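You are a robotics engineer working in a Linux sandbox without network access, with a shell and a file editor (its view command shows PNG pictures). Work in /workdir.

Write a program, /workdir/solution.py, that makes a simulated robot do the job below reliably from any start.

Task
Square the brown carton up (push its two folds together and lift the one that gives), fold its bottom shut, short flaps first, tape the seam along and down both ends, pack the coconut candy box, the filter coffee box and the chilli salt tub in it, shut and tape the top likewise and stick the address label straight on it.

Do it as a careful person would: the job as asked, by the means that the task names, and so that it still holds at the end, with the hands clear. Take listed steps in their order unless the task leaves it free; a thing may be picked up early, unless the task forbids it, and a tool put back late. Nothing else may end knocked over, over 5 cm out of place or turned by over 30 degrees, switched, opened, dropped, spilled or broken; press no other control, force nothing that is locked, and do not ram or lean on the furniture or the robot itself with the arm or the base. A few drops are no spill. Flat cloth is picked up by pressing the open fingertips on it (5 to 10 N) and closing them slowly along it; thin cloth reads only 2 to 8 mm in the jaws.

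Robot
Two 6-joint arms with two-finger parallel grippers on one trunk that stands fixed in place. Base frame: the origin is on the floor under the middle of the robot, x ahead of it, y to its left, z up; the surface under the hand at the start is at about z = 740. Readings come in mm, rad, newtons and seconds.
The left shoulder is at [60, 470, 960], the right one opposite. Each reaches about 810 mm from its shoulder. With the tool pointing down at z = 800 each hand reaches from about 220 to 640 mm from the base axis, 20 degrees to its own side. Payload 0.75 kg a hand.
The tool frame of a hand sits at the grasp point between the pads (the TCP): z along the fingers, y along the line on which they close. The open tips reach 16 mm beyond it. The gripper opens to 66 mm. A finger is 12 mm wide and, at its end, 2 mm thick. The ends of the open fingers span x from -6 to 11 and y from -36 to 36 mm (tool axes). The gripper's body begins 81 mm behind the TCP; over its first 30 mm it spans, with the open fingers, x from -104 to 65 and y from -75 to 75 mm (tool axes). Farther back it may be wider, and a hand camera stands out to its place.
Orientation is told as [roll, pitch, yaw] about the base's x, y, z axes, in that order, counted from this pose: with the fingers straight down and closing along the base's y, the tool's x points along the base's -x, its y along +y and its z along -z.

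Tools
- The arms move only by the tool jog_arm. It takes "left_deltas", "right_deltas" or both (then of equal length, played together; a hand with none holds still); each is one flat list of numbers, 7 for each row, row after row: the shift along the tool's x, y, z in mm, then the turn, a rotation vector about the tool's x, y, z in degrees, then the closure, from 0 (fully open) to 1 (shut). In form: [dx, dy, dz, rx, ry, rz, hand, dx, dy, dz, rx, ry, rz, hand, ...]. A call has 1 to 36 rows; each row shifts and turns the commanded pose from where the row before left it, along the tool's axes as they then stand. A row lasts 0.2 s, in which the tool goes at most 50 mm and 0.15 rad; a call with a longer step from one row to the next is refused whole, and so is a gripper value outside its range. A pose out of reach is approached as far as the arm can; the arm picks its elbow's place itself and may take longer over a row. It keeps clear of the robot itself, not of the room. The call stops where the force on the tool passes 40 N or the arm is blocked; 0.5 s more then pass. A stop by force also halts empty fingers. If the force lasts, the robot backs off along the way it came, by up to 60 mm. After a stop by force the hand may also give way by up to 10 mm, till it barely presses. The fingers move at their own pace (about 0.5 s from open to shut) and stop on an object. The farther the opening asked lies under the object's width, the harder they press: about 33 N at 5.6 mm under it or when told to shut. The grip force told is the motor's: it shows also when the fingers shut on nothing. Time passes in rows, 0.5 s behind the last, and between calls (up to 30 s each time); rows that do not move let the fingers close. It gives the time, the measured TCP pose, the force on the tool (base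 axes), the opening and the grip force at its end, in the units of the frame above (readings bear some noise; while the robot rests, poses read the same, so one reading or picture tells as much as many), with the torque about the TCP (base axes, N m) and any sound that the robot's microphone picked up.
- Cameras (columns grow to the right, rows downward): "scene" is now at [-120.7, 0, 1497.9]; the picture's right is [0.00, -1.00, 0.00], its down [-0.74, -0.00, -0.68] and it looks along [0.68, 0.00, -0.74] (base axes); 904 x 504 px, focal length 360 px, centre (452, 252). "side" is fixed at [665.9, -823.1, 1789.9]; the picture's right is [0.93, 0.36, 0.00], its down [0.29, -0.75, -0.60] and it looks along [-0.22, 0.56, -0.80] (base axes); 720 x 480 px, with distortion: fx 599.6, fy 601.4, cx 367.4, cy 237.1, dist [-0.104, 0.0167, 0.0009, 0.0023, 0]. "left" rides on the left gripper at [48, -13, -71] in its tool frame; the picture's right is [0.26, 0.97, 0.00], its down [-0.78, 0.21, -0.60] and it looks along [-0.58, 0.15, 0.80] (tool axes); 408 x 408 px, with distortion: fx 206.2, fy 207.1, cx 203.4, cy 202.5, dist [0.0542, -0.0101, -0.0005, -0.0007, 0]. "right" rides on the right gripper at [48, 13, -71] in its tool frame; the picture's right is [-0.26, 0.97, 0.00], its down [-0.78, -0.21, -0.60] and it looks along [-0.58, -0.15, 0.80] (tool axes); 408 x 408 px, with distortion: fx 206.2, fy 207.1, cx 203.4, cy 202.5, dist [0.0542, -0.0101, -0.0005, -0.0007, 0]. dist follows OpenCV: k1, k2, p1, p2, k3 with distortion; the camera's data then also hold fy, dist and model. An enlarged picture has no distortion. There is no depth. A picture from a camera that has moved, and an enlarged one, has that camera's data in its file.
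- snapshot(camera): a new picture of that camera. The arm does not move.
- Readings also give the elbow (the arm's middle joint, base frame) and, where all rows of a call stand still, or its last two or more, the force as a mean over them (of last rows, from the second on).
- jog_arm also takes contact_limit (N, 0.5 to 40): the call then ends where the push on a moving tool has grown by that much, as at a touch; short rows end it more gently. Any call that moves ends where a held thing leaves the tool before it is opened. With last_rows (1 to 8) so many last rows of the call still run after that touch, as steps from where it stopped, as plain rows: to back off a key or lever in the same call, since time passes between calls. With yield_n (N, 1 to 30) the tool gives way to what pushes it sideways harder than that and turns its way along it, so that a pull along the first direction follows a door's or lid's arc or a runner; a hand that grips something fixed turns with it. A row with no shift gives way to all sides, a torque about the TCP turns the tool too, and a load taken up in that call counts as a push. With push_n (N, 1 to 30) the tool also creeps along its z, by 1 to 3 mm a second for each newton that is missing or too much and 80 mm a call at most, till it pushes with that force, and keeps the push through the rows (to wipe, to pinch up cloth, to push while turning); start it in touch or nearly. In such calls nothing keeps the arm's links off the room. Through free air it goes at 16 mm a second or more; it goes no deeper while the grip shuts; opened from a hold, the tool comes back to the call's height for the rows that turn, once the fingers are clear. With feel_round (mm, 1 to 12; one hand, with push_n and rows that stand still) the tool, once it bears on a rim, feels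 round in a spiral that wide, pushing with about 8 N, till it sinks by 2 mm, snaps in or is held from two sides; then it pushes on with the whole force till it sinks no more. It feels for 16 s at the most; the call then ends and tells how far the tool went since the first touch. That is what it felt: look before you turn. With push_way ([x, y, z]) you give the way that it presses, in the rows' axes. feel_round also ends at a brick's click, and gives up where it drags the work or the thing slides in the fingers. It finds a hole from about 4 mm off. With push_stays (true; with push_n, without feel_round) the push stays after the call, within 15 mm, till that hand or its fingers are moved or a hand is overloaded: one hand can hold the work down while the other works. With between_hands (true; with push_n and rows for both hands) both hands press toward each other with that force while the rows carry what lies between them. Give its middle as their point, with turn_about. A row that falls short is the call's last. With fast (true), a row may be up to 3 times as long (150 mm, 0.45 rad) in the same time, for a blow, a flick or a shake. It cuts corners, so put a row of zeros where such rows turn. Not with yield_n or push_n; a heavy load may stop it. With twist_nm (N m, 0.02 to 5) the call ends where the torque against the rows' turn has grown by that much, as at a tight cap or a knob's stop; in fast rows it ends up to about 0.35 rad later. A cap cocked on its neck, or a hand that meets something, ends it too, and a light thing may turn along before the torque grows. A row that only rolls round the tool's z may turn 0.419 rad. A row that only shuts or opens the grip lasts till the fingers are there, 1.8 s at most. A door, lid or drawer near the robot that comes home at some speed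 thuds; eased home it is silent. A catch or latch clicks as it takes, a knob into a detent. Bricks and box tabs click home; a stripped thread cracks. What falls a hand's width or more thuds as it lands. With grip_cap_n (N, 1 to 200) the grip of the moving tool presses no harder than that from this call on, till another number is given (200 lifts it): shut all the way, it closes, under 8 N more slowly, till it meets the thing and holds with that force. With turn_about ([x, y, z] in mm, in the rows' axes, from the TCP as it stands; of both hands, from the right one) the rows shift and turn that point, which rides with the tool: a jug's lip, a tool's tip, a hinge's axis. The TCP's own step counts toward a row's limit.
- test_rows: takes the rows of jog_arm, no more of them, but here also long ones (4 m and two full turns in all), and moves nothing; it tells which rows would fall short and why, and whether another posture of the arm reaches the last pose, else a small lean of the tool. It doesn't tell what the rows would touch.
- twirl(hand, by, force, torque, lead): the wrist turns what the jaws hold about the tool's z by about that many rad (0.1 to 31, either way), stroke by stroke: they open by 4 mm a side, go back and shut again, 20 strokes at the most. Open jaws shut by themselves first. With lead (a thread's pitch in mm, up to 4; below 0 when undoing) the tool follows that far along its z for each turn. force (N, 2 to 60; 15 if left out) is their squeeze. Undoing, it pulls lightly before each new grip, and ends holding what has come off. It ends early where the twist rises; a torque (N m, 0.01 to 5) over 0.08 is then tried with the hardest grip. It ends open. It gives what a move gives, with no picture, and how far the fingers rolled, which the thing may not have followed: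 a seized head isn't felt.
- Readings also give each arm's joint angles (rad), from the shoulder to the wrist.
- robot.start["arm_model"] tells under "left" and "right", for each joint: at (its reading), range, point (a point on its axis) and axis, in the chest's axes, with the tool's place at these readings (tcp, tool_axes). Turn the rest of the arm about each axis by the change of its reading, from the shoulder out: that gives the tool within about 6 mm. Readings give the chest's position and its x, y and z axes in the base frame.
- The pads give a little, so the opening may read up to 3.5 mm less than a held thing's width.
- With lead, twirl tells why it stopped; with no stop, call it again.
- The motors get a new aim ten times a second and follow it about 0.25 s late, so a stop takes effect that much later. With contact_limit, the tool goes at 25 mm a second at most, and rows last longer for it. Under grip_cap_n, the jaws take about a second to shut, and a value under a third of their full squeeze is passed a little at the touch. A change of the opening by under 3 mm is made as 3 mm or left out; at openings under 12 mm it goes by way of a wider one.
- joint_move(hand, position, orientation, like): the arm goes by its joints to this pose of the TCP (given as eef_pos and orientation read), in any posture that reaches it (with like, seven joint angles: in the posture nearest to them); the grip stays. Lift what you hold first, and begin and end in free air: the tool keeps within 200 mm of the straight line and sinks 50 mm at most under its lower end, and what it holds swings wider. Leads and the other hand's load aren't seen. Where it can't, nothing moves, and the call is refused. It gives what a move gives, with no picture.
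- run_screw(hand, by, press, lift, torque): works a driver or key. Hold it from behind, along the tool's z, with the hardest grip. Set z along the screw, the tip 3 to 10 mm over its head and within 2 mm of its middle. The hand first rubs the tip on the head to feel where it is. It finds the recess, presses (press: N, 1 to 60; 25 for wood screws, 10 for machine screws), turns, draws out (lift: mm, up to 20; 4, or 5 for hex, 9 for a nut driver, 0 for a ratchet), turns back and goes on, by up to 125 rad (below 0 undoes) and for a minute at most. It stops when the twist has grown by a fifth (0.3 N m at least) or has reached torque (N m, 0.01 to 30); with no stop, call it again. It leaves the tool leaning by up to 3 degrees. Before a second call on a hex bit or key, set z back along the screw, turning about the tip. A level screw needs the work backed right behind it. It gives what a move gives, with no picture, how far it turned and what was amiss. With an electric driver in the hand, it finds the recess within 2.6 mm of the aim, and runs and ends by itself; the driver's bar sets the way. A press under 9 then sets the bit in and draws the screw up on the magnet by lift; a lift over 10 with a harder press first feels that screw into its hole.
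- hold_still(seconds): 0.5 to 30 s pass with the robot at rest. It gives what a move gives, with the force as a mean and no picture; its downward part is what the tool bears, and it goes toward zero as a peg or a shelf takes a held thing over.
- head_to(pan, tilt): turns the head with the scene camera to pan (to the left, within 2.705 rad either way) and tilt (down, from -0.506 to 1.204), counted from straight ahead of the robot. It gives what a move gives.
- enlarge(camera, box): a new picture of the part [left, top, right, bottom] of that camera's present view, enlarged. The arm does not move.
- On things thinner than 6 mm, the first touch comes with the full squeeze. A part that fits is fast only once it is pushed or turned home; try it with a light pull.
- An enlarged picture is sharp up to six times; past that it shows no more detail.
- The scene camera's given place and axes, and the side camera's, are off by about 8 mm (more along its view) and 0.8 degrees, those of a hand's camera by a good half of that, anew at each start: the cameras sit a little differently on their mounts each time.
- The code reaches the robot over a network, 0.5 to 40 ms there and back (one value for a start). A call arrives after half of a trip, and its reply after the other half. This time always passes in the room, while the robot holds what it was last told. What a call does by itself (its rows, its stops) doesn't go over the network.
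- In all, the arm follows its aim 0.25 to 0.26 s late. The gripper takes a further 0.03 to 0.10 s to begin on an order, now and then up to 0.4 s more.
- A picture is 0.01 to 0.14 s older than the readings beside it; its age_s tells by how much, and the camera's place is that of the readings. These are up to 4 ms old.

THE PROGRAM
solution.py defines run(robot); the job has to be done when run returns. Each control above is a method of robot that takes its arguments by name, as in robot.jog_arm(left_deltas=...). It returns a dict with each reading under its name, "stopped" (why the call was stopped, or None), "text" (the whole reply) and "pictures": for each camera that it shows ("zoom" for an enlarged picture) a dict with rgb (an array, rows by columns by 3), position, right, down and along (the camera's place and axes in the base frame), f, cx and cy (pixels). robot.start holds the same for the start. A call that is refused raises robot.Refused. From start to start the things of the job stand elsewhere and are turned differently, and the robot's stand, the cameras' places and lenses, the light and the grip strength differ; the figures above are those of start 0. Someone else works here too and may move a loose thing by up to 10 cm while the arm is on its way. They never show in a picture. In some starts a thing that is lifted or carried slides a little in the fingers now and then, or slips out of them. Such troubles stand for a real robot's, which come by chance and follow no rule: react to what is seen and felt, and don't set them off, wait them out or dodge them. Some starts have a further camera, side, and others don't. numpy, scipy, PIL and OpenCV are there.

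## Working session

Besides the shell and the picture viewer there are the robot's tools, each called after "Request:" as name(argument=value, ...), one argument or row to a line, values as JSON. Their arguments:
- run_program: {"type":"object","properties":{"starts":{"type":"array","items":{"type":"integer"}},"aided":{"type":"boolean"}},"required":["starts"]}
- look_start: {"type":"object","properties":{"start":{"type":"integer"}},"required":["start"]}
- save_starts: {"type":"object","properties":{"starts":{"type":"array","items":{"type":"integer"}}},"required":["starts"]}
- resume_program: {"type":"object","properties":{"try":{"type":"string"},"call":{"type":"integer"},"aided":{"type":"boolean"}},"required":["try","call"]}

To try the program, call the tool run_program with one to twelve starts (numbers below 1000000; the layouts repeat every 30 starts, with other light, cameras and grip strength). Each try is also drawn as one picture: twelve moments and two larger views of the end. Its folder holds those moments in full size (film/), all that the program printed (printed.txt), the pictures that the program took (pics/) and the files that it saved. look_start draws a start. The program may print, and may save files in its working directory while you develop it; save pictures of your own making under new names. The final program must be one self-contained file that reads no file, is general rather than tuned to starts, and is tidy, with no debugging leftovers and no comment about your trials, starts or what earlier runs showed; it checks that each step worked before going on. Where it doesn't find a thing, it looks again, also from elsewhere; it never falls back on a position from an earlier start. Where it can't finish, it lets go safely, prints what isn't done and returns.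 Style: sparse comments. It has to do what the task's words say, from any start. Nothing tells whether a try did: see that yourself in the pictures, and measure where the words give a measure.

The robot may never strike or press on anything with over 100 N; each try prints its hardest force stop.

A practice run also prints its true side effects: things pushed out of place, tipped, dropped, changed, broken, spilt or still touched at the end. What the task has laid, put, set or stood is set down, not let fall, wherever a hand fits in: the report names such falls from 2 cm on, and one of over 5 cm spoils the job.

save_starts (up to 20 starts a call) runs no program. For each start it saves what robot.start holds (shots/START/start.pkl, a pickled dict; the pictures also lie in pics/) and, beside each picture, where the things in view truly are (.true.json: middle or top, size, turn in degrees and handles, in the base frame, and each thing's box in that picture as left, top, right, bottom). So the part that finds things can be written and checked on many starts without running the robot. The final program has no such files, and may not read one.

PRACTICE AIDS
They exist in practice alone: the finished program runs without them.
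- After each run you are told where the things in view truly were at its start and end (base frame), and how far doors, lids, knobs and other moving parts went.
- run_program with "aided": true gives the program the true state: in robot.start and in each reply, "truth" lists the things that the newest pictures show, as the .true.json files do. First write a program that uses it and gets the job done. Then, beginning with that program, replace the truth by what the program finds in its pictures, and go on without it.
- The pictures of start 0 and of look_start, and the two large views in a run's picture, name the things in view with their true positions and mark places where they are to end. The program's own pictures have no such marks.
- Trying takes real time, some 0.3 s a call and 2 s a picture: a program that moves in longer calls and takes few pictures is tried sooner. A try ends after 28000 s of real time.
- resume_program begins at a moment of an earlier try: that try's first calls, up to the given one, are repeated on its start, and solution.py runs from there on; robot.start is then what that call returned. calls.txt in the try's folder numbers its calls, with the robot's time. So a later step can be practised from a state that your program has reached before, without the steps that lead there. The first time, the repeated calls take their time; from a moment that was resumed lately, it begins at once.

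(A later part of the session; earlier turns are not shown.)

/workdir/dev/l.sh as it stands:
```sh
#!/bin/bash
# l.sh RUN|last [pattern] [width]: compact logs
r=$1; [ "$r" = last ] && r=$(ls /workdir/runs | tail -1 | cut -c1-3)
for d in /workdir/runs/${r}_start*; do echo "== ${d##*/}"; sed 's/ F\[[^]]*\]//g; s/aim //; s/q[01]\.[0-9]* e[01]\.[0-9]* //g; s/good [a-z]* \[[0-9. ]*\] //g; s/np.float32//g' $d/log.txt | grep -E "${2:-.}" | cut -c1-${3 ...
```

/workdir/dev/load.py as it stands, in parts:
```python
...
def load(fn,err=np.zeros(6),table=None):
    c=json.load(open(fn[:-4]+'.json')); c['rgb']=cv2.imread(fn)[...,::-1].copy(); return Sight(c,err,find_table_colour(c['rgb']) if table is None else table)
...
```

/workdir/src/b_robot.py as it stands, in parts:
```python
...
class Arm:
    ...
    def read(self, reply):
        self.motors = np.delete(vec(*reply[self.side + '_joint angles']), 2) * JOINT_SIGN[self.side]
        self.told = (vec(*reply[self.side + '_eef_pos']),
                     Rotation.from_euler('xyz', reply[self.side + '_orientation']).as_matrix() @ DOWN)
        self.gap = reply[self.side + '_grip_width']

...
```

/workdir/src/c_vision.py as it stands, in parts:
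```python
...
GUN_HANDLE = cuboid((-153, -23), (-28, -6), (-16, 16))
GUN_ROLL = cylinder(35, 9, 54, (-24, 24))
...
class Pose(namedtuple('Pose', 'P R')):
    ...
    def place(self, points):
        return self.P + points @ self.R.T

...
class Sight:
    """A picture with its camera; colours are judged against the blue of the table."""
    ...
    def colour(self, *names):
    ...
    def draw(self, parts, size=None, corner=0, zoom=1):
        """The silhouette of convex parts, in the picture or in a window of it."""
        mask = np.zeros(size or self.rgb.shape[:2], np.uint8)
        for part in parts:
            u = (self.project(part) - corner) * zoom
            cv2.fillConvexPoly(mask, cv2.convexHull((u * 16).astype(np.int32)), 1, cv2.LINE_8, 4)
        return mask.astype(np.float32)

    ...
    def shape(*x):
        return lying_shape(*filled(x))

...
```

Request:
run_program(
  starts=[2,6,8,10,13,17,20,27],
  aided=true,
)

```text
start 2: the program ran to its end; ended at 452 s after 355 calls; force stops 1, the hardest at 49 N; side effects: none; picture: runs/094_start2/film.png
truly, at the start (base frame, mm): brown carton middle [408.0, -171.0, 742.0], turned -75.0 degrees; coconut candy box middle [336.0, 39.0, 757.0], turned 159.0 degrees; brown carton inside top [365.0, -182.0, 823.0], turned -75.0 degrees; filter coffee box middle [336.0, 148.0, 760.0], turned -160.0 degrees; chilli salt tub middle [367.0, 297.0, 763.0], turned 79.0 degrees; address label middle [566.0, 101.0, 815.0], turned -111.0 degrees; brown carton left bottom flap middle [316.0, -164.0, 748.0], turned to 0.0 degrees (shut 90.0, open 0.0); brown carton front bottom flap middle [320.0, -194.0, 742.0], turned to 0.0 degrees (shut 90.0, open 0.0); brown carton left wall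 middle [400.0, -142.0, 748.0], turned to 2.0 degrees (shut 90.0, open 0.0); brown carton back bottom flap middle [361.0, -349.0, 751.0], turned to 0.0 degrees (shut 90.0, open 0.0); brown carton back wall middle [449.0, -325.0, 751.0], turned to 178.0 degrees (shut 90.0, open 0.0); brown carton left top flap middle [485.0, -119.0, 748.0], turned to 0.0 degrees (shut 90.0, open 0.0); brown carton right bottom flap middle [372.0, -377.0, 745.0], turned to -0.0 degrees (shut 90.0, open 0.0); brown carton front top flap middle [496.0, -148.0, 742.0], turned to 0.0 degrees (shut 90.0, open 0.0); brown carton right wall middle [457.0, -355.0, 745.0], turned to 2.0 degrees (shut 90.0, open 0.0); brown carton back top flap middle [537.0, -302.0, 751.0], turned to 0.0 degrees (shut 90.0, open 0.0)
truly, at the end (base frame, mm): brown carton middle [211.0, -202.0, 871.0], turned -106.0 degrees; coconut candy box middle [336.0, 43.0, 757.0], turned 161.0 degrees; brown carton inside top [289.0, -225.0, 916.0], turned -106.0 degrees; filter coffee box middle [336.0, 148.0, 760.0], turned -160.0 degrees; chilli salt tub middle [367.0, 297.0, 763.0], turned 79.0 degrees; address label middle [566.0, 101.0, 815.0], turned -111.0 degrees; brown carton back bottom flap middle [340.0, -247.0, 952.0], turned to 41.9 degrees (shut 90.0, open 0.0); brown carton right bottom flap middle [270.0, -297.0, 916.0], turned to 93.3 degrees (shut 90.0, open 0.0); brown carton right wall middle [257.0, -336.0, 871.0], turned to 87.7 degrees (shut 90.0, open 0.0); brown carton back wall middle [366.0, -254.0, 871.0], turned to 92.3 degrees (shut 90.0, open 0.0); brown carton front bottom flap middle [241.0, -211.0, 947.0], turned to 52.2 degrees (shut 90.0, open 0.0); red tape gun middle [402.0,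 -395.0, 767.0], turned -4.0 degrees
truly, parts that move: brown carton left bottom flap turns from 90 (shut) to 0 (open) degrees: 0 at the start, 0 to 108.1 on the way, 88.8 at the end; brown carton front bottom flap turns from 90 (shut) to 0 (open) degrees: 0 at the start, 0 to 90.3 on the way, 52.2 at the end; brown carton left wall turns from 90 (shut) to 0 (open) degrees: 2 at the start, 2 to 135 on the way, 87.7 at the end; brown carton back bottom flap turns from 90 (shut) to 0 (open) degrees: 0 at the start, 0 to 90.6 on the way, 41.9 at the end; brown carton back wall turns from 90 (shut) to 0 (open) degrees: 178 at the start, 45 to 178 on the way, 92.3 at the end; brown carton left top flap turns from 90 (shut) to 0 (open) degrees: 0 at the start, 0 to 0 on the way, 0 at the end; brown carton right bottom flap turns from 90 (shut) to 0 (open) degrees: -0 at the start, -0 to 155.3 on the way, 93.3 at the end; brown carton front top flap turns from 90 (shut) to 0 (open) degrees: 0 at the start, -1 to 8.7 on the way, 4.5 at the end
Trouble the tape gun has slipped out of the fingers
Trouble the tape gun is not seen in the hand
While letting go: the tape gun has slipped out of the fingers
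Trouble the tape gun is not seen
Trouble a pose is out of reach
Trouble stopped in row 4 (right hand): the force on the tool passed its limit at 49 N (the readings are from after the stop); the commanded pose is now the measured one

start 6: the program ran to its end; ended at 328 s after 288 calls; force stops 0; side effects: none; picture: runs/094_start6/film.png
truly, at the start (base frame, mm): brown carton middle [414.0, -124.0, 742.0], turned -86.0 degrees; coconut candy box middle [400.0, 140.0, 757.0], turned -155.0 degrees; brown carton inside top [369.0, -127.0, 823.0], turned -86.0 degrees; filter coffee box middle [381.0, 258.0, 760.0], turned -21.0 degrees; chilli salt tub middle [461.0, 395.0, 763.0], turned -92.0 degrees; address label middle [582.0, 250.0, 815.0], turned -78.0 degrees; brown carton left bottom flap middle [324.0, -100.0, 748.0], turned to 0.0 degrees (shut 90.0, open 0.0); brown carton left wall middle [412.0, -94.0, 748.0], turned to 2.0 degrees (shut 90.0, open 0.0); brown carton front bottom flap middle [323.0, -131.0, 742.0], turned to 0.0 degrees (shut 90.0, open 0.0); brown carton left top flap middle [499.0, -87.0, 748.0], turned to 0.0 degrees (shut 90.0, open 0.0); brown carton front top flap middle [505.0, -117.0, 742.0], turned to 0.0 degrees (shut 90.0, open 0.0); brown carton back bottom flap middle [335.0, -290.0, 751.0], turned to 0.0 degrees (shut 90.0, open 0.0); brown carton back wall middle [426.0, -283.0, 751.0], turned to 178.0 degrees (shut 90.0, open 0.0); brown carton back top flap middle [517.0, -276.0, 751.0], turned to 0.0 degrees (shut 90.0, open 0.0); label feeder middle [607.0, 256.0, 777.0], turned -78.0 degrees
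truly, at the end (base frame, mm): brown carton middle [286.0, -213.0, 871.0], turned -92.0 degrees; coconut candy box middle [400.0, 140.0, 757.0], turned -155.0 degrees; brown carton inside top [368.0, -216.0, 916.0], turned -92.0 degrees; filter coffee box middle [381.0, 258.0, 760.0], turned -21.0 degrees; chilli salt tub middle [461.0, 395.0, 763.0], turned -92.0 degrees; address label middle [582.0, 250.0, 815.0], turned -78.0 degrees; brown carton right bottom flap middle [365.0, -286.0, 917.0], turned to 92.4 degrees (shut 90.0, open 0.0); brown carton back bottom flap middle [418.0, -215.0, 947.0], turned to 51.7 degrees (shut 90.0, open 0.0); brown carton front bottom flap middle [318.0, -214.0, 948.0], turned to 51.4 degrees (shut 90.0, open 0.0); brown carton back wall middle [450.0, -216.0, 871.0], turned to 89.3 degrees (shut 90.0, open 0.0); brown carton left bottom flap middle [371.0, -144.0, 920.0], turned to 87.9 degrees (shut 90.0, open 0.0)
truly, parts that move: brown carton left bottom flap turns from 90 (shut) to 0 (open) degrees: 0 at the start, 0 to 107.6 on the way, 87.9 at the end; brown carton left wall turns from 90 (shut) to 0 (open) degrees: 2 at the start, 2 to 135 on the way, 90.7 at the end; brown carton front bottom flap turns from 90 (shut) to 0 (open) degrees: 0 at the start, 0 to 90.3 on the way, 51.4 at the end; brown carton left top flap turns from 90 (shut) to 0 (open) degrees: 0 at the start, 0 to 0 on the way, -0 at the end; brown carton front top flap turns from 90 (shut) to 0 (open) degrees: 0 at the start, -0.6 to 1 on the way, 0.2 at the end; brown carton back bottom flap turns from 90 (shut) to 0 (open) degrees: 0 at the start, 0 to 90.6 on the way, 51.7 at the end; brown carton back wall turns from 90 (shut) to 0 (open)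 degrees: 178 at the start, 45 to 178 on the way, 89.3 at the end; brown carton back top flap turns from 90 (shut) to 0 (open) degrees: 0 at the start, -0.1 to 3.4 on the way, 1.6 at the end
Trouble the tape gun has slipped out of the fingers
Trouble the tape gun is not seen
Trouble the tape gun is not seen
Trouble the tape gun is not seen

start 8: the program ran to its end; ended at 537 s after 441 calls; force stops 0; side effects: parcel gun is still touched; picture: runs/094_start8/film.png
truly, at the start (base frame, mm): coconut candy box middle [340.0, 183.0, 757.0], turned -98.0 degrees; brown carton inside top [405.0, -70.0, 823.0], turned -90.0 degrees; filter coffee box middle [407.0, 370.0, 760.0], turned 150.0 degrees; chilli salt tub middle [477.0, 95.0, 763.0], turned -31.0 degrees; address label middle [555.0, 210.0, 815.0], turned -90.0 degrees; brown carton left bottom flap middle [363.0, -40.0, 748.0], turned to 0.0 degrees (shut 90.0, open 0.0); brown carton front bottom flap middle [359.0, -70.0, 742.0], turned to 0.0 degrees (shut 90.0, open 0.0); label feeder middle [581.0, 210.0, 777.0], turned -90.0 degrees; brown carton left wall middle [450.0, -40.0, 748.0], turned to 2.0 degrees (shut 90.0, open 0.0); brown carton back bottom flap middle [359.0, -230.0, 751.0], turned to 0.0 degrees (shut 90.0, open 0.0); brown carton back wall middle [450.0, -230.0, 751.0], turned to 178.0 degrees (shut 90.0, open 0.0); brown carton right bottom flap middle [363.0, -260.0, 745.0], turned to -0.0 degrees (shut 90.0, open 0.0); brown carton left top flap middle [537.0, -40.0, 748.0], turned to 0.0 degrees (shut 90.0, open 0.0); brown carton front top flap middle [541.0, -70.0, 742.0], turned to 0.0 degrees (shut 90.0, open 0.0); brown carton right wall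 middle [450.0, -260.0, 745.0], turned to 2.0 degrees (shut 90.0, open 0.0); brown carton back top flap middle [541.0, -230.0, 751.0], turned to 0.0 degrees (shut 90.0, open 0.0)
truly, at the end (base frame, mm): brown carton middle [286.0, -215.0, 871.0], turned -95.0 degrees; coconut candy box middle [340.0, 183.0, 757.0], turned -98.0 degrees; brown carton inside top [367.0, -222.0, 916.0], turned -95.0 degrees; filter coffee box middle [407.0, 370.0, 760.0], turned 150.0 degrees; chilli salt tub middle [477.0, 95.0, 763.0], turned -31.0 degrees; address label middle [555.0, 210.0, 815.0], turned -90.0 degrees; brown carton right bottom flap middle [360.0, -291.0, 918.0], turned to 90.9 degrees (shut 90.0, open 0.0); brown carton front bottom flap middle [318.0, -218.0, 947.0], turned to 51.5 degrees (shut 90.0, open 0.0); brown carton right wall middle [358.0, -332.0, 871.0], turned to 91.1 degrees (shut 90.0, open 0.0); brown carton back bottom flap middle [417.0, -223.0, 947.0], turned to 52.3 degrees (shut 90.0, open 0.0); brown carton left bottom flap middle [375.0, -150.0, 919.0], turned to 88.2 degrees (shut 90.0, open 0.0); brown carton back wall middle [449.0, -226.0, 871.0], turned to 88.9 degrees (shut 90.0, open 0.0); brown carton right top flap middle [358.0, -332.0, 784.0], turned to 0.0 degrees (shut 90.0, open 0.0); red tape gun middle [245.0, -582.0, 761.0], turned 112.0 degrees; brown carton front top flap middle [286.0, -215.0, 780.0], turned to 0.1 degrees (shut 90.0, open 0.0); brown carton left wall middle [377.0, -109.0, 871.0], turned to 91.1 degrees (shut 90.0, open 0.0)
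truly, parts that move: brown carton left bottom flap turns from 90 (shut) to 0 (open) degrees: 0 at the start, 0 to 107 on the way, 88.2 at the end; brown carton front bottom flap turns from 90 (shut) to 0 (open) degrees: 0 at the start, 0 to 90.3 on the way, 51.5 at the end; brown carton left wall turns from 90 (shut) to 0 (open) degrees: 2 at the start, 2 to 135 on the way, 91.1 at the end; brown carton back bottom flap turns from 90 (shut) to 0 (open) degrees: 0 at the start, 0 to 90.4 on the way, 52.3 at the end; brown carton back wall turns from 90 (shut) to 0 (open) degrees: 178 at the start, 45 to 178 on the way, 88.9 at the end; brown carton right bottom flap turns from 90 (shut) to 0 (open) degrees: -0 at the start, -0 to 152 on the way, 90.9 at the end; brown carton left top flap turns from 90 (shut) to 0 (open) degrees: 0 at the start, 0 to 0 on the way, -0 at the end; brown carton front top flap turns from 90 (shut) to 0 (open) degrees: 0 at the start, -0.6 to 0.8 on the way, 0.1 at the end
Trouble the tape gun has slipped out of the fingers
Trouble the tape gun has slipped out of the fingers
Trouble the tape gun has slipped out of the fingers
Trouble the tape gun has slipped out of the fingers
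Trouble the tape gun is not seen
Trouble the tape gun is not seen
Trouble the tape gun is not seen

start 10: the program ran to its end; ended at 409 s after 333 calls; force stops 1, the hardest at 50 N; side effects: parcel gun is still touched; picture: runs/094_start10/film.png
truly, at the start (base frame, mm): brown carton middle [450.0, -70.0, 742.0], turned -90.0 degrees; coconut candy box middle [433.0, 153.0, 757.0], turned 78.0 degrees; brown carton inside top [405.0, -70.0, 823.0], turned -90.0 degrees; filter coffee box middle [309.0, 340.0, 760.0], turned -100.0 degrees; chilli salt tub middle [482.0, 348.0, 763.0], turned 55.0 degrees; address label middle [555.0, 210.0, 815.0], turned -90.0 degrees; brown carton left bottom flap middle [363.0, -40.0, 748.0], turned to 0.0 degrees (shut 90.0, open 0.0); brown carton front bottom flap middle [359.0, -70.0, 742.0], turned to 0.0 degrees (shut 90.0, open 0.0); brown carton left wall middle [450.0, -40.0, 748.0], turned to 2.0 degrees (shut 90.0, open 0.0); brown carton back bottom flap middle [359.0, -230.0, 751.0], turned to 0.0 degrees (shut 90.0, open 0.0); brown carton back wall middle [450.0, -230.0, 751.0], turned to 178.0 degrees (shut 90.0, open 0.0); brown carton right bottom flap middle [363.0, -260.0, 745.0], turned to -0.0 degrees (shut 90.0, open 0.0); brown carton right wall middle [450.0, -260.0, 745.0], turned to 2.0 degrees (shut 90.0, open 0.0); brown carton left top flap middle [537.0, -40.0, 748.0], turned to 0.0 degrees (shut 90.0, open 0.0); brown carton front top flap middle [541.0, -70.0, 742.0], turned to 0.0 degrees (shut 90.0, open 0.0); label feeder middle [581.0, 210.0, 777.0], turned -90.0 degrees
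truly, at the end (base frame, mm): brown carton middle [258.0, -137.0, 871.0], turned -73.0 degrees; coconut candy box middle [433.0, 153.0, 757.0], turned 78.0 degrees; brown carton inside top [337.0, -114.0, 916.0], turned -73.0 degrees; filter coffee box middle [309.0, 340.0, 760.0], turned -100.0 degrees; chilli salt tub middle [482.0, 348.0, 763.0], turned 55.0 degrees; address label middle [555.0, 210.0, 815.0], turned -90.0 degrees; brown carton right bottom flap middle [355.0, -180.0, 917.0], turned to 92.2 degrees (shut 90.0, open 0.0); brown carton right wall middle [368.0, -218.0, 871.0], turned to 91.9 degrees (shut 90.0, open 0.0)
truly, parts that move: brown carton left bottom flap turns from 90 (shut) to 0 (open) degrees: 0 at the start, 0 to 107.9 on the way, 88.7 at the end; brown carton front bottom flap turns from 90 (shut) to 0 (open) degrees: 0 at the start, 0 to 90.3 on the way, 51.3 at the end; brown carton left wall turns from 90 (shut) to 0 (open) degrees: 2 at the start, 2 to 135 on the way, 91.4 at the end; brown carton back bottom flap turns from 90 (shut) to 0 (open) degrees: 0 at the start, 0 to 90.8 on the way, 52.1 at the end; brown carton back wall turns from 90 (shut) to 0 (open) degrees: 178 at the start, 45 to 178 on the way, 88.1 at the end; brown carton right bottom flap turns from 90 (shut) to 0 (open) degrees: -0 at the start, -0 to 156.2 on the way, 92.2 at the end; brown carton right wall turns from 90 (shut) to 0 (open) degrees: 2 at the start, 2 to 135 on the way, 91.9 at the end; brown carton left top flap turns from 90 (shut) to 0 (open) degrees: 0 at the start, 0 to 0 on the way, 0 at the end
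Trouble the tape gun is not seen in the hand
While letting go: the tape gun has slipped out of the fingers
Trouble the tape gun has slipped out of the fingers
Trouble a pose is out of reach
Trouble stopped in row 3 (right hand): the force on the tool passed its limit at 50 N (the readings are from after the stop); the commanded pose is now the measured one
Trouble the tape gun is not seen

start 13: the program ran to its end; ended at 630 s after 500 calls; force stops 1, the hardest at 40 N; side effects: none; picture: runs/094_start13/film.png
truly, at the start (base frame, mm): brown carton middle [317.0, -172.0, 742.0], turned -91.0 degrees; coconut candy box middle [488.0, 19.0, 757.0], turned -22.0 degrees; brown carton inside top [273.0, -171.0, 823.0], turned -91.0 degrees; filter coffee box middle [253.0, 222.0, 760.0], turned 152.0 degrees; chilli salt tub middle [305.0, 68.0, 763.0], turned 34.0 degrees; address label middle [471.0, 181.0, 815.0], turned -80.0 degrees; brown carton left top flap middle [405.0, -143.0, 748.0], turned to 0.0 degrees (shut 90.0, open 0.0); brown carton front top flap middle [409.0, -174.0, 742.0], turned to 0.0 degrees (shut 90.0, open 0.0); brown carton left wall middle [318.0, -142.0, 748.0], turned to 2.0 degrees (shut 90.0, open 0.0); brown carton back top flap middle [406.0, -334.0, 751.0], turned to 0.0 degrees (shut 90.0, open 0.0); brown carton left bottom flap middle [231.0, -140.0, 748.0], turned to 0.0 degrees (shut 90.0, open 0.0); brown carton back wall middle [314.0, -332.0, 751.0], turned to 178.0 degrees (shut 90.0, open 0.0); brown carton front bottom flap middle [226.0, -170.0, 742.0], turned to 0.0 degrees (shut 90.0, open 0.0); brown carton right top flap middle [401.0, -364.0, 745.0], turned to -0.0 degrees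 (shut 90.0, open 0.0); brown carton right wall middle [314.0, -362.0, 745.0], turned to 2.0 degrees (shut 90.0, open 0.0); label feeder middle [496.0, 185.0, 777.0], turned -80.0 degrees
truly, at the end (base frame, mm): brown carton middle [328.0, -151.0, 871.0], turned -79.0 degrees; coconut candy box middle [488.0, 19.0, 757.0], turned -21.0 degrees; filter coffee box middle [253.0, 222.0, 760.0], turned 152.0 degrees; chilli salt tub middle [305.0, 68.0, 763.0], turned 34.0 degrees; address label middle [471.0, 181.0, 815.0], turned -80.0 degrees; brown carton right bottom flap middle [423.0, -206.0, 915.0], turned to 93.9 degrees (shut 90.0, open 0.0); brown carton right wall middle [430.0, -246.0, 871.0], turned to 89.0 degrees (shut 90.0, open 0.0); brown carton front bottom flap middle [359.0, -144.0, 948.0], turned to 50.9 degrees (shut 90.0, open 0.0); brown carton back bottom flap middle [457.0, -127.0, 947.0], turned to 52.8 degrees (shut 90.0, open 0.0); brown carton right top flap middle [430.0, -246.0, 784.0], turned to 0.0 degrees (shut 90.0, open 0.0); brown carton left bottom flap middle [394.0, -66.0, 920.0], turned to 87.9 degrees (shut 90.0, open 0.0); brown carton back wall middle [489.0, -121.0, 871.0], turned to 91.0 degrees (shut 90.0, open 0.0); red tape gun middle [602.0, -474.0, 789.0], turned -72.0 degrees
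truly, parts that move: brown carton left top flap turns from 90 (shut) to 0 (open) degrees: 0 at the start, 0 to 0.9 on the way, 0.9 at the end; brown carton front top flap turns from 90 (shut) to 0 (open) degrees: 0 at the start, -2.7 to 0.9 on the way, -1.4 at the end; brown carton left wall turns from 90 (shut) to 0 (open) degrees: 2 at the start, 2 to 135 on the way, 89 at the end; brown carton back top flap turns from 90 (shut) to 0 (open) degrees: 0 at the start, -0.4 to 3.5 on the way, 1.6 at the end; brown carton left bottom flap turns from 90 (shut) to 0 (open) degrees: 0 at the start, 0 to 106.1 on the way, 87.9 at the end; brown carton back wall turns from 90 (shut) to 0 (open) degrees: 178 at the start, 45 to 178 on the way, 91 at the end; brown carton front bottom flap turns from 90 (shut) to 0 (open) degrees: 0 at the start, 0 to 90.3 on the way, 50.9 at the end; brown carton right top flap turns from 90 (shut) to 0 (open) degrees: -0 at the start, -0 to -0 on the way, 0 at the end
Trouble squaring the carton up: stopped in row 4 (right hand): the force on the tool passed its limit at 40 N (the readings are from after the stop); the commanded pose is now the measured one.
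Trouble the tape gun has slipped out of the fingers
Trouble the tape gun has slipped out of the fingers
Trouble the tape gun has slipped out of the fingers
Trouble the tape gun is not seen in the hand
While letting go: the tape gun has slipped out of the fingers
Trouble the tape gun has slipped out of the fingers
Trouble the handle of the tape gun is not in the fingers
Trouble the handle of the tape gun is not in the fingers
Trouble the handle of the tape gun is not in the fingers

start 17: the program ran to its end; ended at 324 s after 283 calls; force stops 0; side effects: none; picture: runs/094_start17/film.png
truly, at the start (base frame, mm): brown carton middle [408.0, -176.0, 742.0], turned -78.0 degrees; coconut candy box middle [555.0, 61.0, 757.0], turned -11.0 degrees; brown carton inside top [365.0, -186.0, 823.0], turned -78.0 degrees; filter coffee box middle [400.0, 81.0, 760.0], turned 79.0 degrees; chilli salt tub middle [388.0, 233.0, 763.0], turned 100.0 degrees; address label middle [572.0, 192.0, 815.0], turned -102.0 degrees; brown carton left wall middle [402.0, -147.0, 748.0], turned to 2.0 degrees (shut 90.0, open 0.0); brown carton left bottom flap middle [316.0, -165.0, 748.0], turned to 0.0 degrees (shut 90.0, open 0.0); brown carton front bottom flap middle [319.0, -195.0, 742.0], turned to 0.0 degrees (shut 90.0, open 0.0); brown carton left top flap middle [488.0, -129.0, 748.0], turned to 0.0 degrees (shut 90.0, open 0.0); brown carton front top flap middle [498.0, -157.0, 742.0], turned to 0.0 degrees (shut 90.0, open 0.0); brown carton back wall middle [441.0, -333.0, 751.0], turned to 178.0 degrees (shut 90.0, open 0.0); brown carton back bottom flap middle [352.0, -352.0, 751.0], turned to 0.0 degrees (shut 90.0, open 0.0); brown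 carton back top flap middle [531.0, -314.0, 751.0], turned to 0.0 degrees (shut 90.0, open 0.0); label feeder middle [598.0, 187.0, 777.0], turned -102.0 degrees; red tape gun middle [533.0, -502.0, 769.0], turned 28.0 degrees
truly, at the end (base frame, mm): brown carton middle [283.0, -209.0, 871.0], turned -95.0 degrees; coconut candy box middle [555.0, 61.0, 757.0], turned -11.0 degrees; brown carton inside top [365.0, -216.0, 916.0], turned -95.0 degrees; filter coffee box middle [400.0, 81.0, 760.0], turned 79.0 degrees; chilli salt tub middle [388.0, 233.0, 763.0], turned 100.0 degrees; address label middle [572.0, 192.0, 815.0], turned -102.0 degrees; brown carton right bottom flap middle [358.0, -286.0, 915.0], turned to 94.8 degrees (shut 90.0, open 0.0); brown carton back bottom flap middle [415.0, -217.0, 947.0], turned to 52.2 degrees (shut 90.0, open 0.0); brown carton right wall middle [356.0, -326.0, 871.0], turned to 91.1 degrees (shut 90.0, open 0.0); brown carton front bottom flap middle [315.0, -212.0, 947.0], turned to 51.5 degrees (shut 90.0, open 0.0); brown carton back wall middle [447.0, -220.0, 871.0], turned to 88.9 degrees (shut 90.0, open 0.0); brown carton left bottom flap middle [372.0, -144.0, 920.0], turned to 88.2 degrees (shut 90.0, open 0.0); brown carton right top flap middle [355.0, -326.0, 784.0], turned to 0.0 degrees (shut 90.0, open 0.0); red tape gun middle [461.0, -466.0, 767.0], turned -35.0 degrees
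truly, parts that move: brown carton left wall turns from 90 (shut) to 0 (open) degrees: 2 at the start, 2 to 135 on the way, 91.1 at the end; brown carton left bottom flap turns from 90 (shut) to 0 (open) degrees: 0 at the start, 0 to 106.6 on the way, 88.2 at the end; brown carton front bottom flap turns from 90 (shut) to 0 (open) degrees: 0 at the start, 0 to 90.3 on the way, 51.5 at the end; brown carton left top flap turns from 90 (shut) to 0 (open) degrees: 0 at the start, 0 to 0 on the way, -0 at the end; brown carton front top flap turns from 90 (shut) to 0 (open) degrees: 0 at the start, -0.8 to 1 on the way, 0 at the end; brown carton back wall turns from 90 (shut) to 0 (open) degrees: 178 at the start, 45 to 178 on the way, 88.9 at the end; brown carton back bottom flap turns from 90 (shut) to 0 (open) degrees: 0 at the start, 0 to 90.7 on the way, 52.2 at the end; brown carton back top flap turns from 90 (shut) to 0 (open) degrees: 0 at the start, -0.2 to 2.3 on the way, 1.6 at the end
Trouble the tape gun is not seen in the hand
While letting go: the right arm cannot reach [621 -474 1041]
While letting go: the right arm cannot reach [621 -474 1041]
While letting go: the right arm cannot reach [621 -474 1041]
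Trouble the tape gun is not seen
While letting go: the right arm cannot reach [621 -474 1041]
While letting go: the right arm cannot reach [621 -474 1041]
While letting go: the right arm cannot reach [621 -474 1041]
Trouble the tape gun is not seen
While letting go: the right arm cannot reach [621 -474 1041]
While letting go: the right arm cannot reach [621 -474 1041]
While letting go: the right arm cannot reach [621 -474 1041]
Trouble the tape gun is not seen
While letting go: the right arm cannot reach [621 -474 1041]
While letting go: the right arm cannot reach [621 -474 1041]
While letting go: the right arm cannot reach [621 -474 1041]

start 20: the program ran to its end; ended at 315 s after 283 calls; force stops 0; side effects: none; picture: runs/094_start20/film.png
truly, at the start (base frame, mm): brown carton middle [354.0, -7.0, 742.0], turned -80.0 degrees; coconut candy box middle [364.0, 169.0, 757.0], turned 8.0 degrees; brown carton inside top [311.0, -15.0, 823.0], turned -80.0 degrees; filter coffee box middle [436.0, 292.0, 760.0], turned 129.0 degrees; chilli salt tub middle [524.0, 111.0, 763.0], turned 138.0 degrees; address label middle [643.0, 207.0, 815.0], turned -98.0 degrees; brown carton left wall middle [349.0, 23.0, 748.0], turned to 2.0 degrees (shut 90.0, open 0.0); brown carton left bottom flap middle [263.0, 7.0, 748.0], turned to 0.0 degrees (shut 90.0, open 0.0); brown carton front bottom flap middle [265.0, -23.0, 742.0], turned to 0.0 degrees (shut 90.0, open 0.0); brown carton back wall middle [383.0, -164.0, 751.0], turned to 178.0 degrees (shut 90.0, open 0.0); brown carton back bottom flap middle [293.0, -181.0, 751.0], turned to 0.0 degrees (shut 90.0, open 0.0); brown carton left top flap middle [435.0, 38.0, 748.0],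 turned to 0.0 degrees (shut 90.0, open 0.0); brown carton front top flap middle [444.0, 9.0, 742.0], turned to 0.0 degrees (shut 90.0, open 0.0); brown carton back top flap middle [473.0, -148.0, 751.0], turned to 0.0 degrees (shut 90.0, open 0.0); label feeder middle [669.0, 203.0, 777.0], turned -98.0 degrees; leaflet middle [702.0, -138.0, 873.0], turned -90.0 degrees
truly, at the end (base frame, mm): brown carton middle [284.0, -201.0, 871.0], turned -93.0 degrees; coconut candy box middle [364.0, 169.0, 757.0], turned 8.0 degrees; brown carton inside top [366.0, -206.0, 916.0], turned -93.0 degrees; filter coffee box middle [436.0, 292.0, 760.0], turned 129.0 degrees; chilli salt tub middle [524.0, 111.0, 763.0], turned 138.0 degrees; address label middle [643.0, 207.0, 815.0], turned -98.0 degrees; brown carton right bottom flap middle [362.0, -277.0, 917.0], turned to 92.0 degrees (shut 90.0, open 0.0); brown carton right wall middle [360.0, -318.0, 871.0], turned to 89.9 degrees (shut 90.0, open 0.0); brown carton front bottom flap middle [316.0, -203.0, 948.0], turned to 50.7 degrees (shut 90.0, open 0.0); brown carton back bottom flap middle [416.0, -209.0, 947.0], turned to 51.8 degrees (shut 90.0, open 0.0); red tape gun middle [322.0, -398.0, 767.0], turned -8.0 degrees; brown carton back wall middle [448.0, -211.0, 871.0], turned to 90.1 degrees (shut 90.0, open 0.0); brown carton left bottom flap middle [370.0, -135.0, 920.0], turned to 87.2 degrees (shut 90.0, open 0.0); brown carton right top flap middle [359.0, -317.0, 784.0], turned to 0.4 degrees (shut 90.0, open 0.0)
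truly, parts that move: brown carton left wall turns from 90 (shut) to 0 (open) degrees: 2 at the start, 2 to 135 on the way, 90.4 at the end; brown carton left bottom flap turns from 90 (shut) to 0 (open) degrees: 0 at the start, 0 to 106.6 on the way, 87.2 at the end; brown carton front bottom flap turns from 90 (shut) to 0 (open) degrees: 0 at the start, 0 to 90.3 on the way, 50.7 at the end; brown carton back wall turns from 90 (shut) to 0 (open) degrees: 178 at the start, 45 to 178 on the way, 90.1 at the end; brown carton back bottom flap turns from 90 (shut) to 0 (open) degrees: 0 at the start, 0 to 90.6 on the way, 51.8 at the end; brown carton left top flap turns from 90 (shut) to 0 (open) degrees: 0 at the start, 0 to 0 on the way, -0 at the end; brown carton front top flap turns from 90 (shut) to 0 (open) degrees: 0 at the start, -2.2 to 1 on the way, -0.1 at the end; brown carton back top flap turns from 90 (shut) to 0 (open) degrees: 0 at the start, -0.4 to 2.7 on the way, 1 at the end
Trouble the tape gun has slipped out of the fingers
Trouble the tape gun is not seen
Trouble the tape gun is not seen
Trouble the tape gun is not seen

start 27: the program ran to its end; ended at 390 s after 332 calls; force stops 0; side effects: none; picture: runs/094_start27/film.png
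truly, at the start (base frame, mm): brown carton middle [351.0, -158.0, 742.0], turned -84.0 degrees; coconut candy box middle [317.0, 57.0, 757.0], turned -12.0 degrees; brown carton inside top [307.0, -163.0, 823.0], turned -84.0 degrees; filter coffee box middle [333.0, 348.0, 760.0], turned -7.0 degrees; chilli salt tub middle [297.0, 253.0, 763.0], turned -5.0 degrees; address label middle [457.0, 79.0, 815.0], turned -91.0 degrees; brown carton left wall middle [348.0, -128.0, 748.0], turned to 2.0 degrees (shut 90.0, open 0.0); brown carton back wall middle [368.0, -317.0, 751.0], turned to 178.0 degrees (shut 90.0, open 0.0); brown carton front top flap middle [442.0, -148.0, 742.0], turned to 0.0 degrees (shut 90.0, open 0.0); brown carton left top flap middle [435.0, -119.0, 748.0], turned to 0.0 degrees (shut 90.0, open 0.0); brown carton left bottom flap middle [261.0, -138.0, 748.0], turned to 0.0 degrees (shut 90.0, open 0.0); brown carton front bottom flap middle [260.0, -168.0, 742.0], turned to 0.0 degrees (shut 90.0, open 0.0); brown carton back top flap middle [459.0, -307.0, 751.0], turned to 0.0 degrees (shut 90.0, open 0.0); brown carton back bottom flap middle [278.0, -327.0, 751.0], turned to 0.0 degrees (shut 90.0, open 0.0); brown carton right wall middle [372.0, -347.0, 745.0], turned to 2.0 degrees (shut 90.0, open 0.0); brown carton right top flap middle [459.0, -337.0, 745.0], turned to -0.0 degrees (shut 90.0, open 0.0)
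truly, at the end (base frame, mm): brown carton middle [271.0, -187.0, 871.0], turned -96.0 degrees; coconut candy box middle [317.0, 57.0, 757.0], turned -12.0 degrees; brown carton inside top [352.0, -196.0, 916.0], turned -96.0 degrees; filter coffee box middle [333.0, 348.0, 760.0], turned -7.0 degrees; chilli salt tub middle [297.0, 253.0, 763.0], turned -5.0 degrees; address label middle [457.0, 79.0, 815.0], turned -91.0 degrees; brown carton right bottom flap middle [344.0, -267.0, 916.0], turned to 93.0 degrees (shut 90.0, open 0.0); brown carton right wall middle [340.0, -307.0, 871.0], turned to 89.9 degrees (shut 90.0, open 0.0); brown carton front bottom flap middle [302.0, -190.0, 948.0], turned to 50.6 degrees (shut 90.0, open 0.0); brown carton back bottom flap middle [402.0, -201.0, 947.0], turned to 51.7 degrees (shut 90.0, open 0.0); brown carton back wall middle [433.0, -205.0, 871.0], turned to 90.1 degrees (shut 90.0, open 0.0); brown carton left bottom flap middle [360.0, -125.0, 920.0], turned to 87.2 degrees (shut 90.0, open 0.0); brown carton right top flap middle [340.0, -307.0, 784.0], turned to -0.0 degrees (shut 90.0, open 0.0); red tape gun middle [362.0, -392.0, 767.0], turned 20.0 degrees
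truly, parts that move: brown carton left wall turns from 90 (shut) to 0 (open) degrees: 2 at the start, 2 to 135 on the way, 90.2 at the end; brown carton back wall turns from 90 (shut) to 0 (open) degrees: 178 at the start, 45 to 178 on the way, 90.1 at the end; brown carton front top flap turns from 90 (shut) to 0 (open) degrees: 0 at the start, -1.5 to 0.9 on the way, 0.1 at the end; brown carton left top flap turns from 90 (shut) to 0 (open) degrees: 0 at the start, 0 to 0 on the way, -0 at the end; brown carton left bottom flap turns from 90 (shut) to 0 (open) degrees: 0 at the start, 0 to 106.1 on the way, 87.2 at the end; brown carton front bottom flap turns from 90 (shut) to 0 (open) degrees: 0 at the start, 0 to 90.3 on the way, 50.6 at the end; brown carton back top flap turns from 90 (shut) to 0 (open) degrees: 0 at the start, -0.3 to 2.3 on the way, 0.8 at the end; brown carton back bottom flap turns from 90 (shut) to 0 (open) degrees: 0 at the start, 0 to 90.6 on the way, 51.7 at the end
Trouble the tape gun has slipped out of the fingers
Trouble the tape gun has slipped out of the fingers
Trouble the tape gun is not seen
Trouble the tape gun is not seen
Trouble the tape gun is not seen
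```

```bash
cd /workdir && dev/l.sh last 'TRUE|Trouble|STOP|RESULT|DROP|While' 125 | grep -v 'slipped out' | sed 's/array//'
```

```text
== 094_start10
DROP at [365 -490 1030]
held gun [0 6 -6.6] 0.25 [-6.6 -37 236.4] Trouble the tape gun is not seen in the hand
TRUE 236 [394 -516 789] yaw -9 up [0.37 -0.93 0] seen (([-9, 5, 1]), 2)
TRUE 246 none [373.4 -574.6 769]
RESULT 0 True
DROP at [365 -490 1030]
TRUE 288 [313 -385 799] yaw 21 up [-0.33 -0.23 -0.91] seen (([21, -40, -65]), 32)
Trouble a pose is out of reach
TRUE 303 [313 -382 799] yaw 21 up [-0.33 -0.23 -0.91] seen (([19, -42, -65]), 32)
STOP 309 stopped in row 3 (right hand): the force on the tool passed its limit at 50 N (the readings are from after the stop)
Trouble stopped in row 3 (right hand): the force on the tool passed its limit at 50 N (the readings are from after the stop);
TRUE 329 none None
Trouble the tape gun is not seen
RESULT 1 False
== 094_start13
STOP 63 stopped in row 4 (right hand): the force on the tool passed its limit at 40 N (the readings are from after the stop);
Trouble squaring the carton up: stopped in row 4 (right hand): the force on the tool passed its limit at 40 N (the readings a
STOP 205 stopped in row 3 (right hand): the held thing left the tool; the commanded pose is now the measured one
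STOP 206 stopped in row 2 (right hand): the held thing left the tool; the commanded pose is now the measured one
DROP at [406 -581 911]
TRUE 259 none [480.3 -608.8 769]
STOP 267 stopped in row 6 (right hand): the held thing left the tool; the commanded pose is now the measured one
TRUE 277 none [492.4 -621.2 769]
RESULT 0 True
DROP at [462 -550 954]
TRUE 323 none [460.8 -680.2 789]
TRUE 333 none [488.8 -719.9 769]
RESULT 1 True
DROP at [365 -490 1030]
held gun [-4.8 213 -1.2] 0.44 [-37.5 -40.6 441.9] Trouble the tape gun is not seen in the hand
TRUE 395 [473 -484 767] yaw -44 up [0.06 0.04 -1] seen (([9, -14, 13]), 169)
TRUE 405 [474 -480 767] yaw -45 up [0.06 0.04 -1] seen (([1, -4, 5]), 4)
RESULT 2 True
DROP at [491 -534 969]
TRUE 451 none [526.6 -307.3 766]
Trouble the handle of the tape gun is not in the fingers
TRUE 469 [598 -475 789] yaw -69 up [0.35 -0.94 0] seen (([-1, 5, -9]), 173)
Trouble the handle of the tape gun is not in the fingers
TRUE 487 [599 -474 789] yaw -71 up [0.35 -0.94 0] seen (([0, 1, -9]), 173)
Trouble the handle of the tape gun is not in the fingers
RESULT 3 False
== 094_start17
STOP 182 stopped in row 4 (right hand): the held thing left the tool; the commanded pose is now the measured one
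DROP at [365 -490 1030]
held gun [-11 207.4 4.2] 0.99 [-78.3 -40.4 429.8] Trouble the tape gun is not seen in the hand
While letting go: the right arm cannot reach [621 -474 1041]
While letting go: the right arm cannot reach [621 -474 1041]
While letting go: the right arm cannot reach [621 -474 1041]
TRUE 241 [461 -466 767] yaw -35 up [0.06 0.04 -1] seen None
Trouble the tape gun is not seen
While letting go: the right arm cannot reach [621 -474 1041]
While letting go: the right arm cannot reach [621 -474 1041]
While letting go: the right arm cannot reach [621 -474 1041]
TRUE 260 [461 -466 767] yaw -35 up [0.06 0.04 -1] seen None
Trouble the tape gun is not seen
While letting go: the right arm cannot reach [621 -474 1041]
While letting go: the right arm cannot reach [621 -474 1041]
While letting go: the right arm cannot reach [621 -474 1041]
TRUE 279 [461 -466 767] yaw -35 up [0.06 0.04 -1] seen None
Trouble the tape gun is not seen
While letting go: the right arm cannot reach [621 -474 1041]
While letting go: the right arm cannot reach [621 -474 1041]
While letting go: the right arm cannot reach [621 -474 1041]
RESULT 0 False
== 094_start2
DROP at [526 -506 959]
RESULT 0 True
DROP at [488 -531 939]
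TRUE 262 none [477.8 -565.8 789]
TRUE 272 [529 -578 769] yaw 82 up [0 0 1] seen (([-7, 6, 0]), 0)
RESULT 1 True
DROP at [368 -508 1028]
held gun [-17 246 -5.5] 0.77 [-143.2 -40.9 455.8] Trouble the tape gun is not seen in the hand
TRUE 322 [404 -400 767] yaw -8 up [0.07 -0.02 -1] seen None
Trouble the tape gun is not seen
TRUE 330 [403 -399 767] yaw -8 up [0.07 -0.02 -1] seen (([-65, 15, 7]), 179)
Trouble a pose is out of reach
TRUE 345 none [342.1 -341.8 769]
STOP 350 stopped in row 4 (right hand): the force on the tool passed its limit at 49 N (the readings are from after the stop)
Trouble stopped in row 4 (right hand): the force on the tool passed its limit at 49 N (the readings are from after the stop);
RESULT 2 False
== 094_start20
DROP at [365 -490 1030]
TRUE 241 [322 -398 767] yaw -8 up [0.1 -0.03 -0.99] seen None
Trouble the tape gun is not seen
TRUE 260 [322 -398 767] yaw -8 up [0.1 -0.03 -0.99] seen None
Trouble the tape gun is not seen
TRUE 279 [322 -398 767] yaw -8 up [0.1 -0.03 -0.99] seen None
Trouble the tape gun is not seen
RESULT 0 False
== 094_start27
DROP at [365 -490 1030]
TRUE 228 [351 -550 789] yaw 76 up [0.35 -0.94 0] seen (([-6, 1, -1]), 0)
TRUE 238 none [398.4 -558 769]
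RESULT 0 True
DROP at [365 -490 1030]
TRUE 290 [365 -396 767] yaw 21 up [0.07 -0.05 -1] seen None
Trouble the tape gun is not seen
TRUE 309 [364 -393 767] yaw 21 up [0.07 -0.05 -1] seen None
Trouble the tape gun is not seen
TRUE 328 [363 -393 767] yaw 20 up [0.07 -0.02 -1] seen None
Trouble the tape gun is not seen
RESULT 1 False
== 094_start6
STOP 182 stopped in row 3 (right hand): the held thing left the tool; the commanded pose is now the measured one
STOP 183 stopped in row 2 (right hand): the held thing left the tool; the commanded pose is now the measured one
DROP at [523 -501 1064]
TRUE 246 none None
Trouble the tape gun is not seen
TRUE 265 none None
Trouble the tape gun is not seen
TRUE 284 none None
Trouble the tape gun is not seen
RESULT 0 False
== 094_start8
DROP at [365 -490 1030]
TRUE 229 [329 -608 789] yaw 64 up [0.35 -0.94 0] seen (([3, 5, 0]), 0)
TRUE 239 none [389.7 -621.7 769]
RESULT 0 True
DROP at [365 -490 1030]
TRUE 288 [347 -550 785] yaw 26 up [0.44 -0.9 0] seen (([-3, 15, 12]), 8)
TRUE 298 none [367.6 -599.5 769]
RESULT 1 True
DROP at [365 -490 1030]
TRUE 339 [442 -586 769] yaw 59 up [0 0 1] seen (([0, 6, 0]), 1)
RESULT 2 True
DROP at [365 -490 1030]
TRUE 399 [245 -582 761] yaw 112 up [0.91 0.29 -0.29] seen None
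Trouble the tape gun is not seen
TRUE 418 [245 -582 761] yaw 112 up [0.91 0.29 -0.29] seen None
Trouble the tape gun is not seen
TRUE 437 [245 -582 761] yaw 112 up [0.91 0.29 -0.29] seen None
Trouble the tape gun is not seen
RESULT 3 False
```

```bash
cd /workdir
cat > /tmp/v1.py <<'EOF'
exec(open('dev/off.py').read())
from PIL import Image
ims=[]
for f in ['17/fallen241','2/fallen322','20/fallen241','27/fallen290','13/fallen395','13/fallen469','10/fallen288','8/fallen399']:
    pic,err,tc,P,R=pickle.load(open('runs/094_start'+f+'.pkl','rb')); s=Sight(pic,err,tc); T=Pose(P,R)
    m=np.zeros_like(s.rgb); m[s.colour('red')]=(255,0,0); m[s.colour('card')]=(200,160,60); m[s.colour('table')]=(0,0,200); m[s.colour('orange')]=(255,120,0)
    for part in (GUN_HANDLE,GUN_ROLL): cv2.drawContours(m,cv2.findContours(s.draw([T.place(part)]).astype(np.uint8),cv2.RETR_LIST,cv2.CHAIN_APPROX_NONE)[0],-1,(0,255,0),2)
    h,w=m.shape[:2]; c=slice(w//2-h//2,w//2+h//2); ims.append(cv2.resize(np.hstack([s.rgb[:,c],m[:,c]]),(700,350)))
Image.fromarray(np.vstack([np.hstack(ims[i:i+2]) for i in range(0,8,2)])).save('v/a.png')
EOF
python3 /tmp/v1.py
```

```text
(no output)
```

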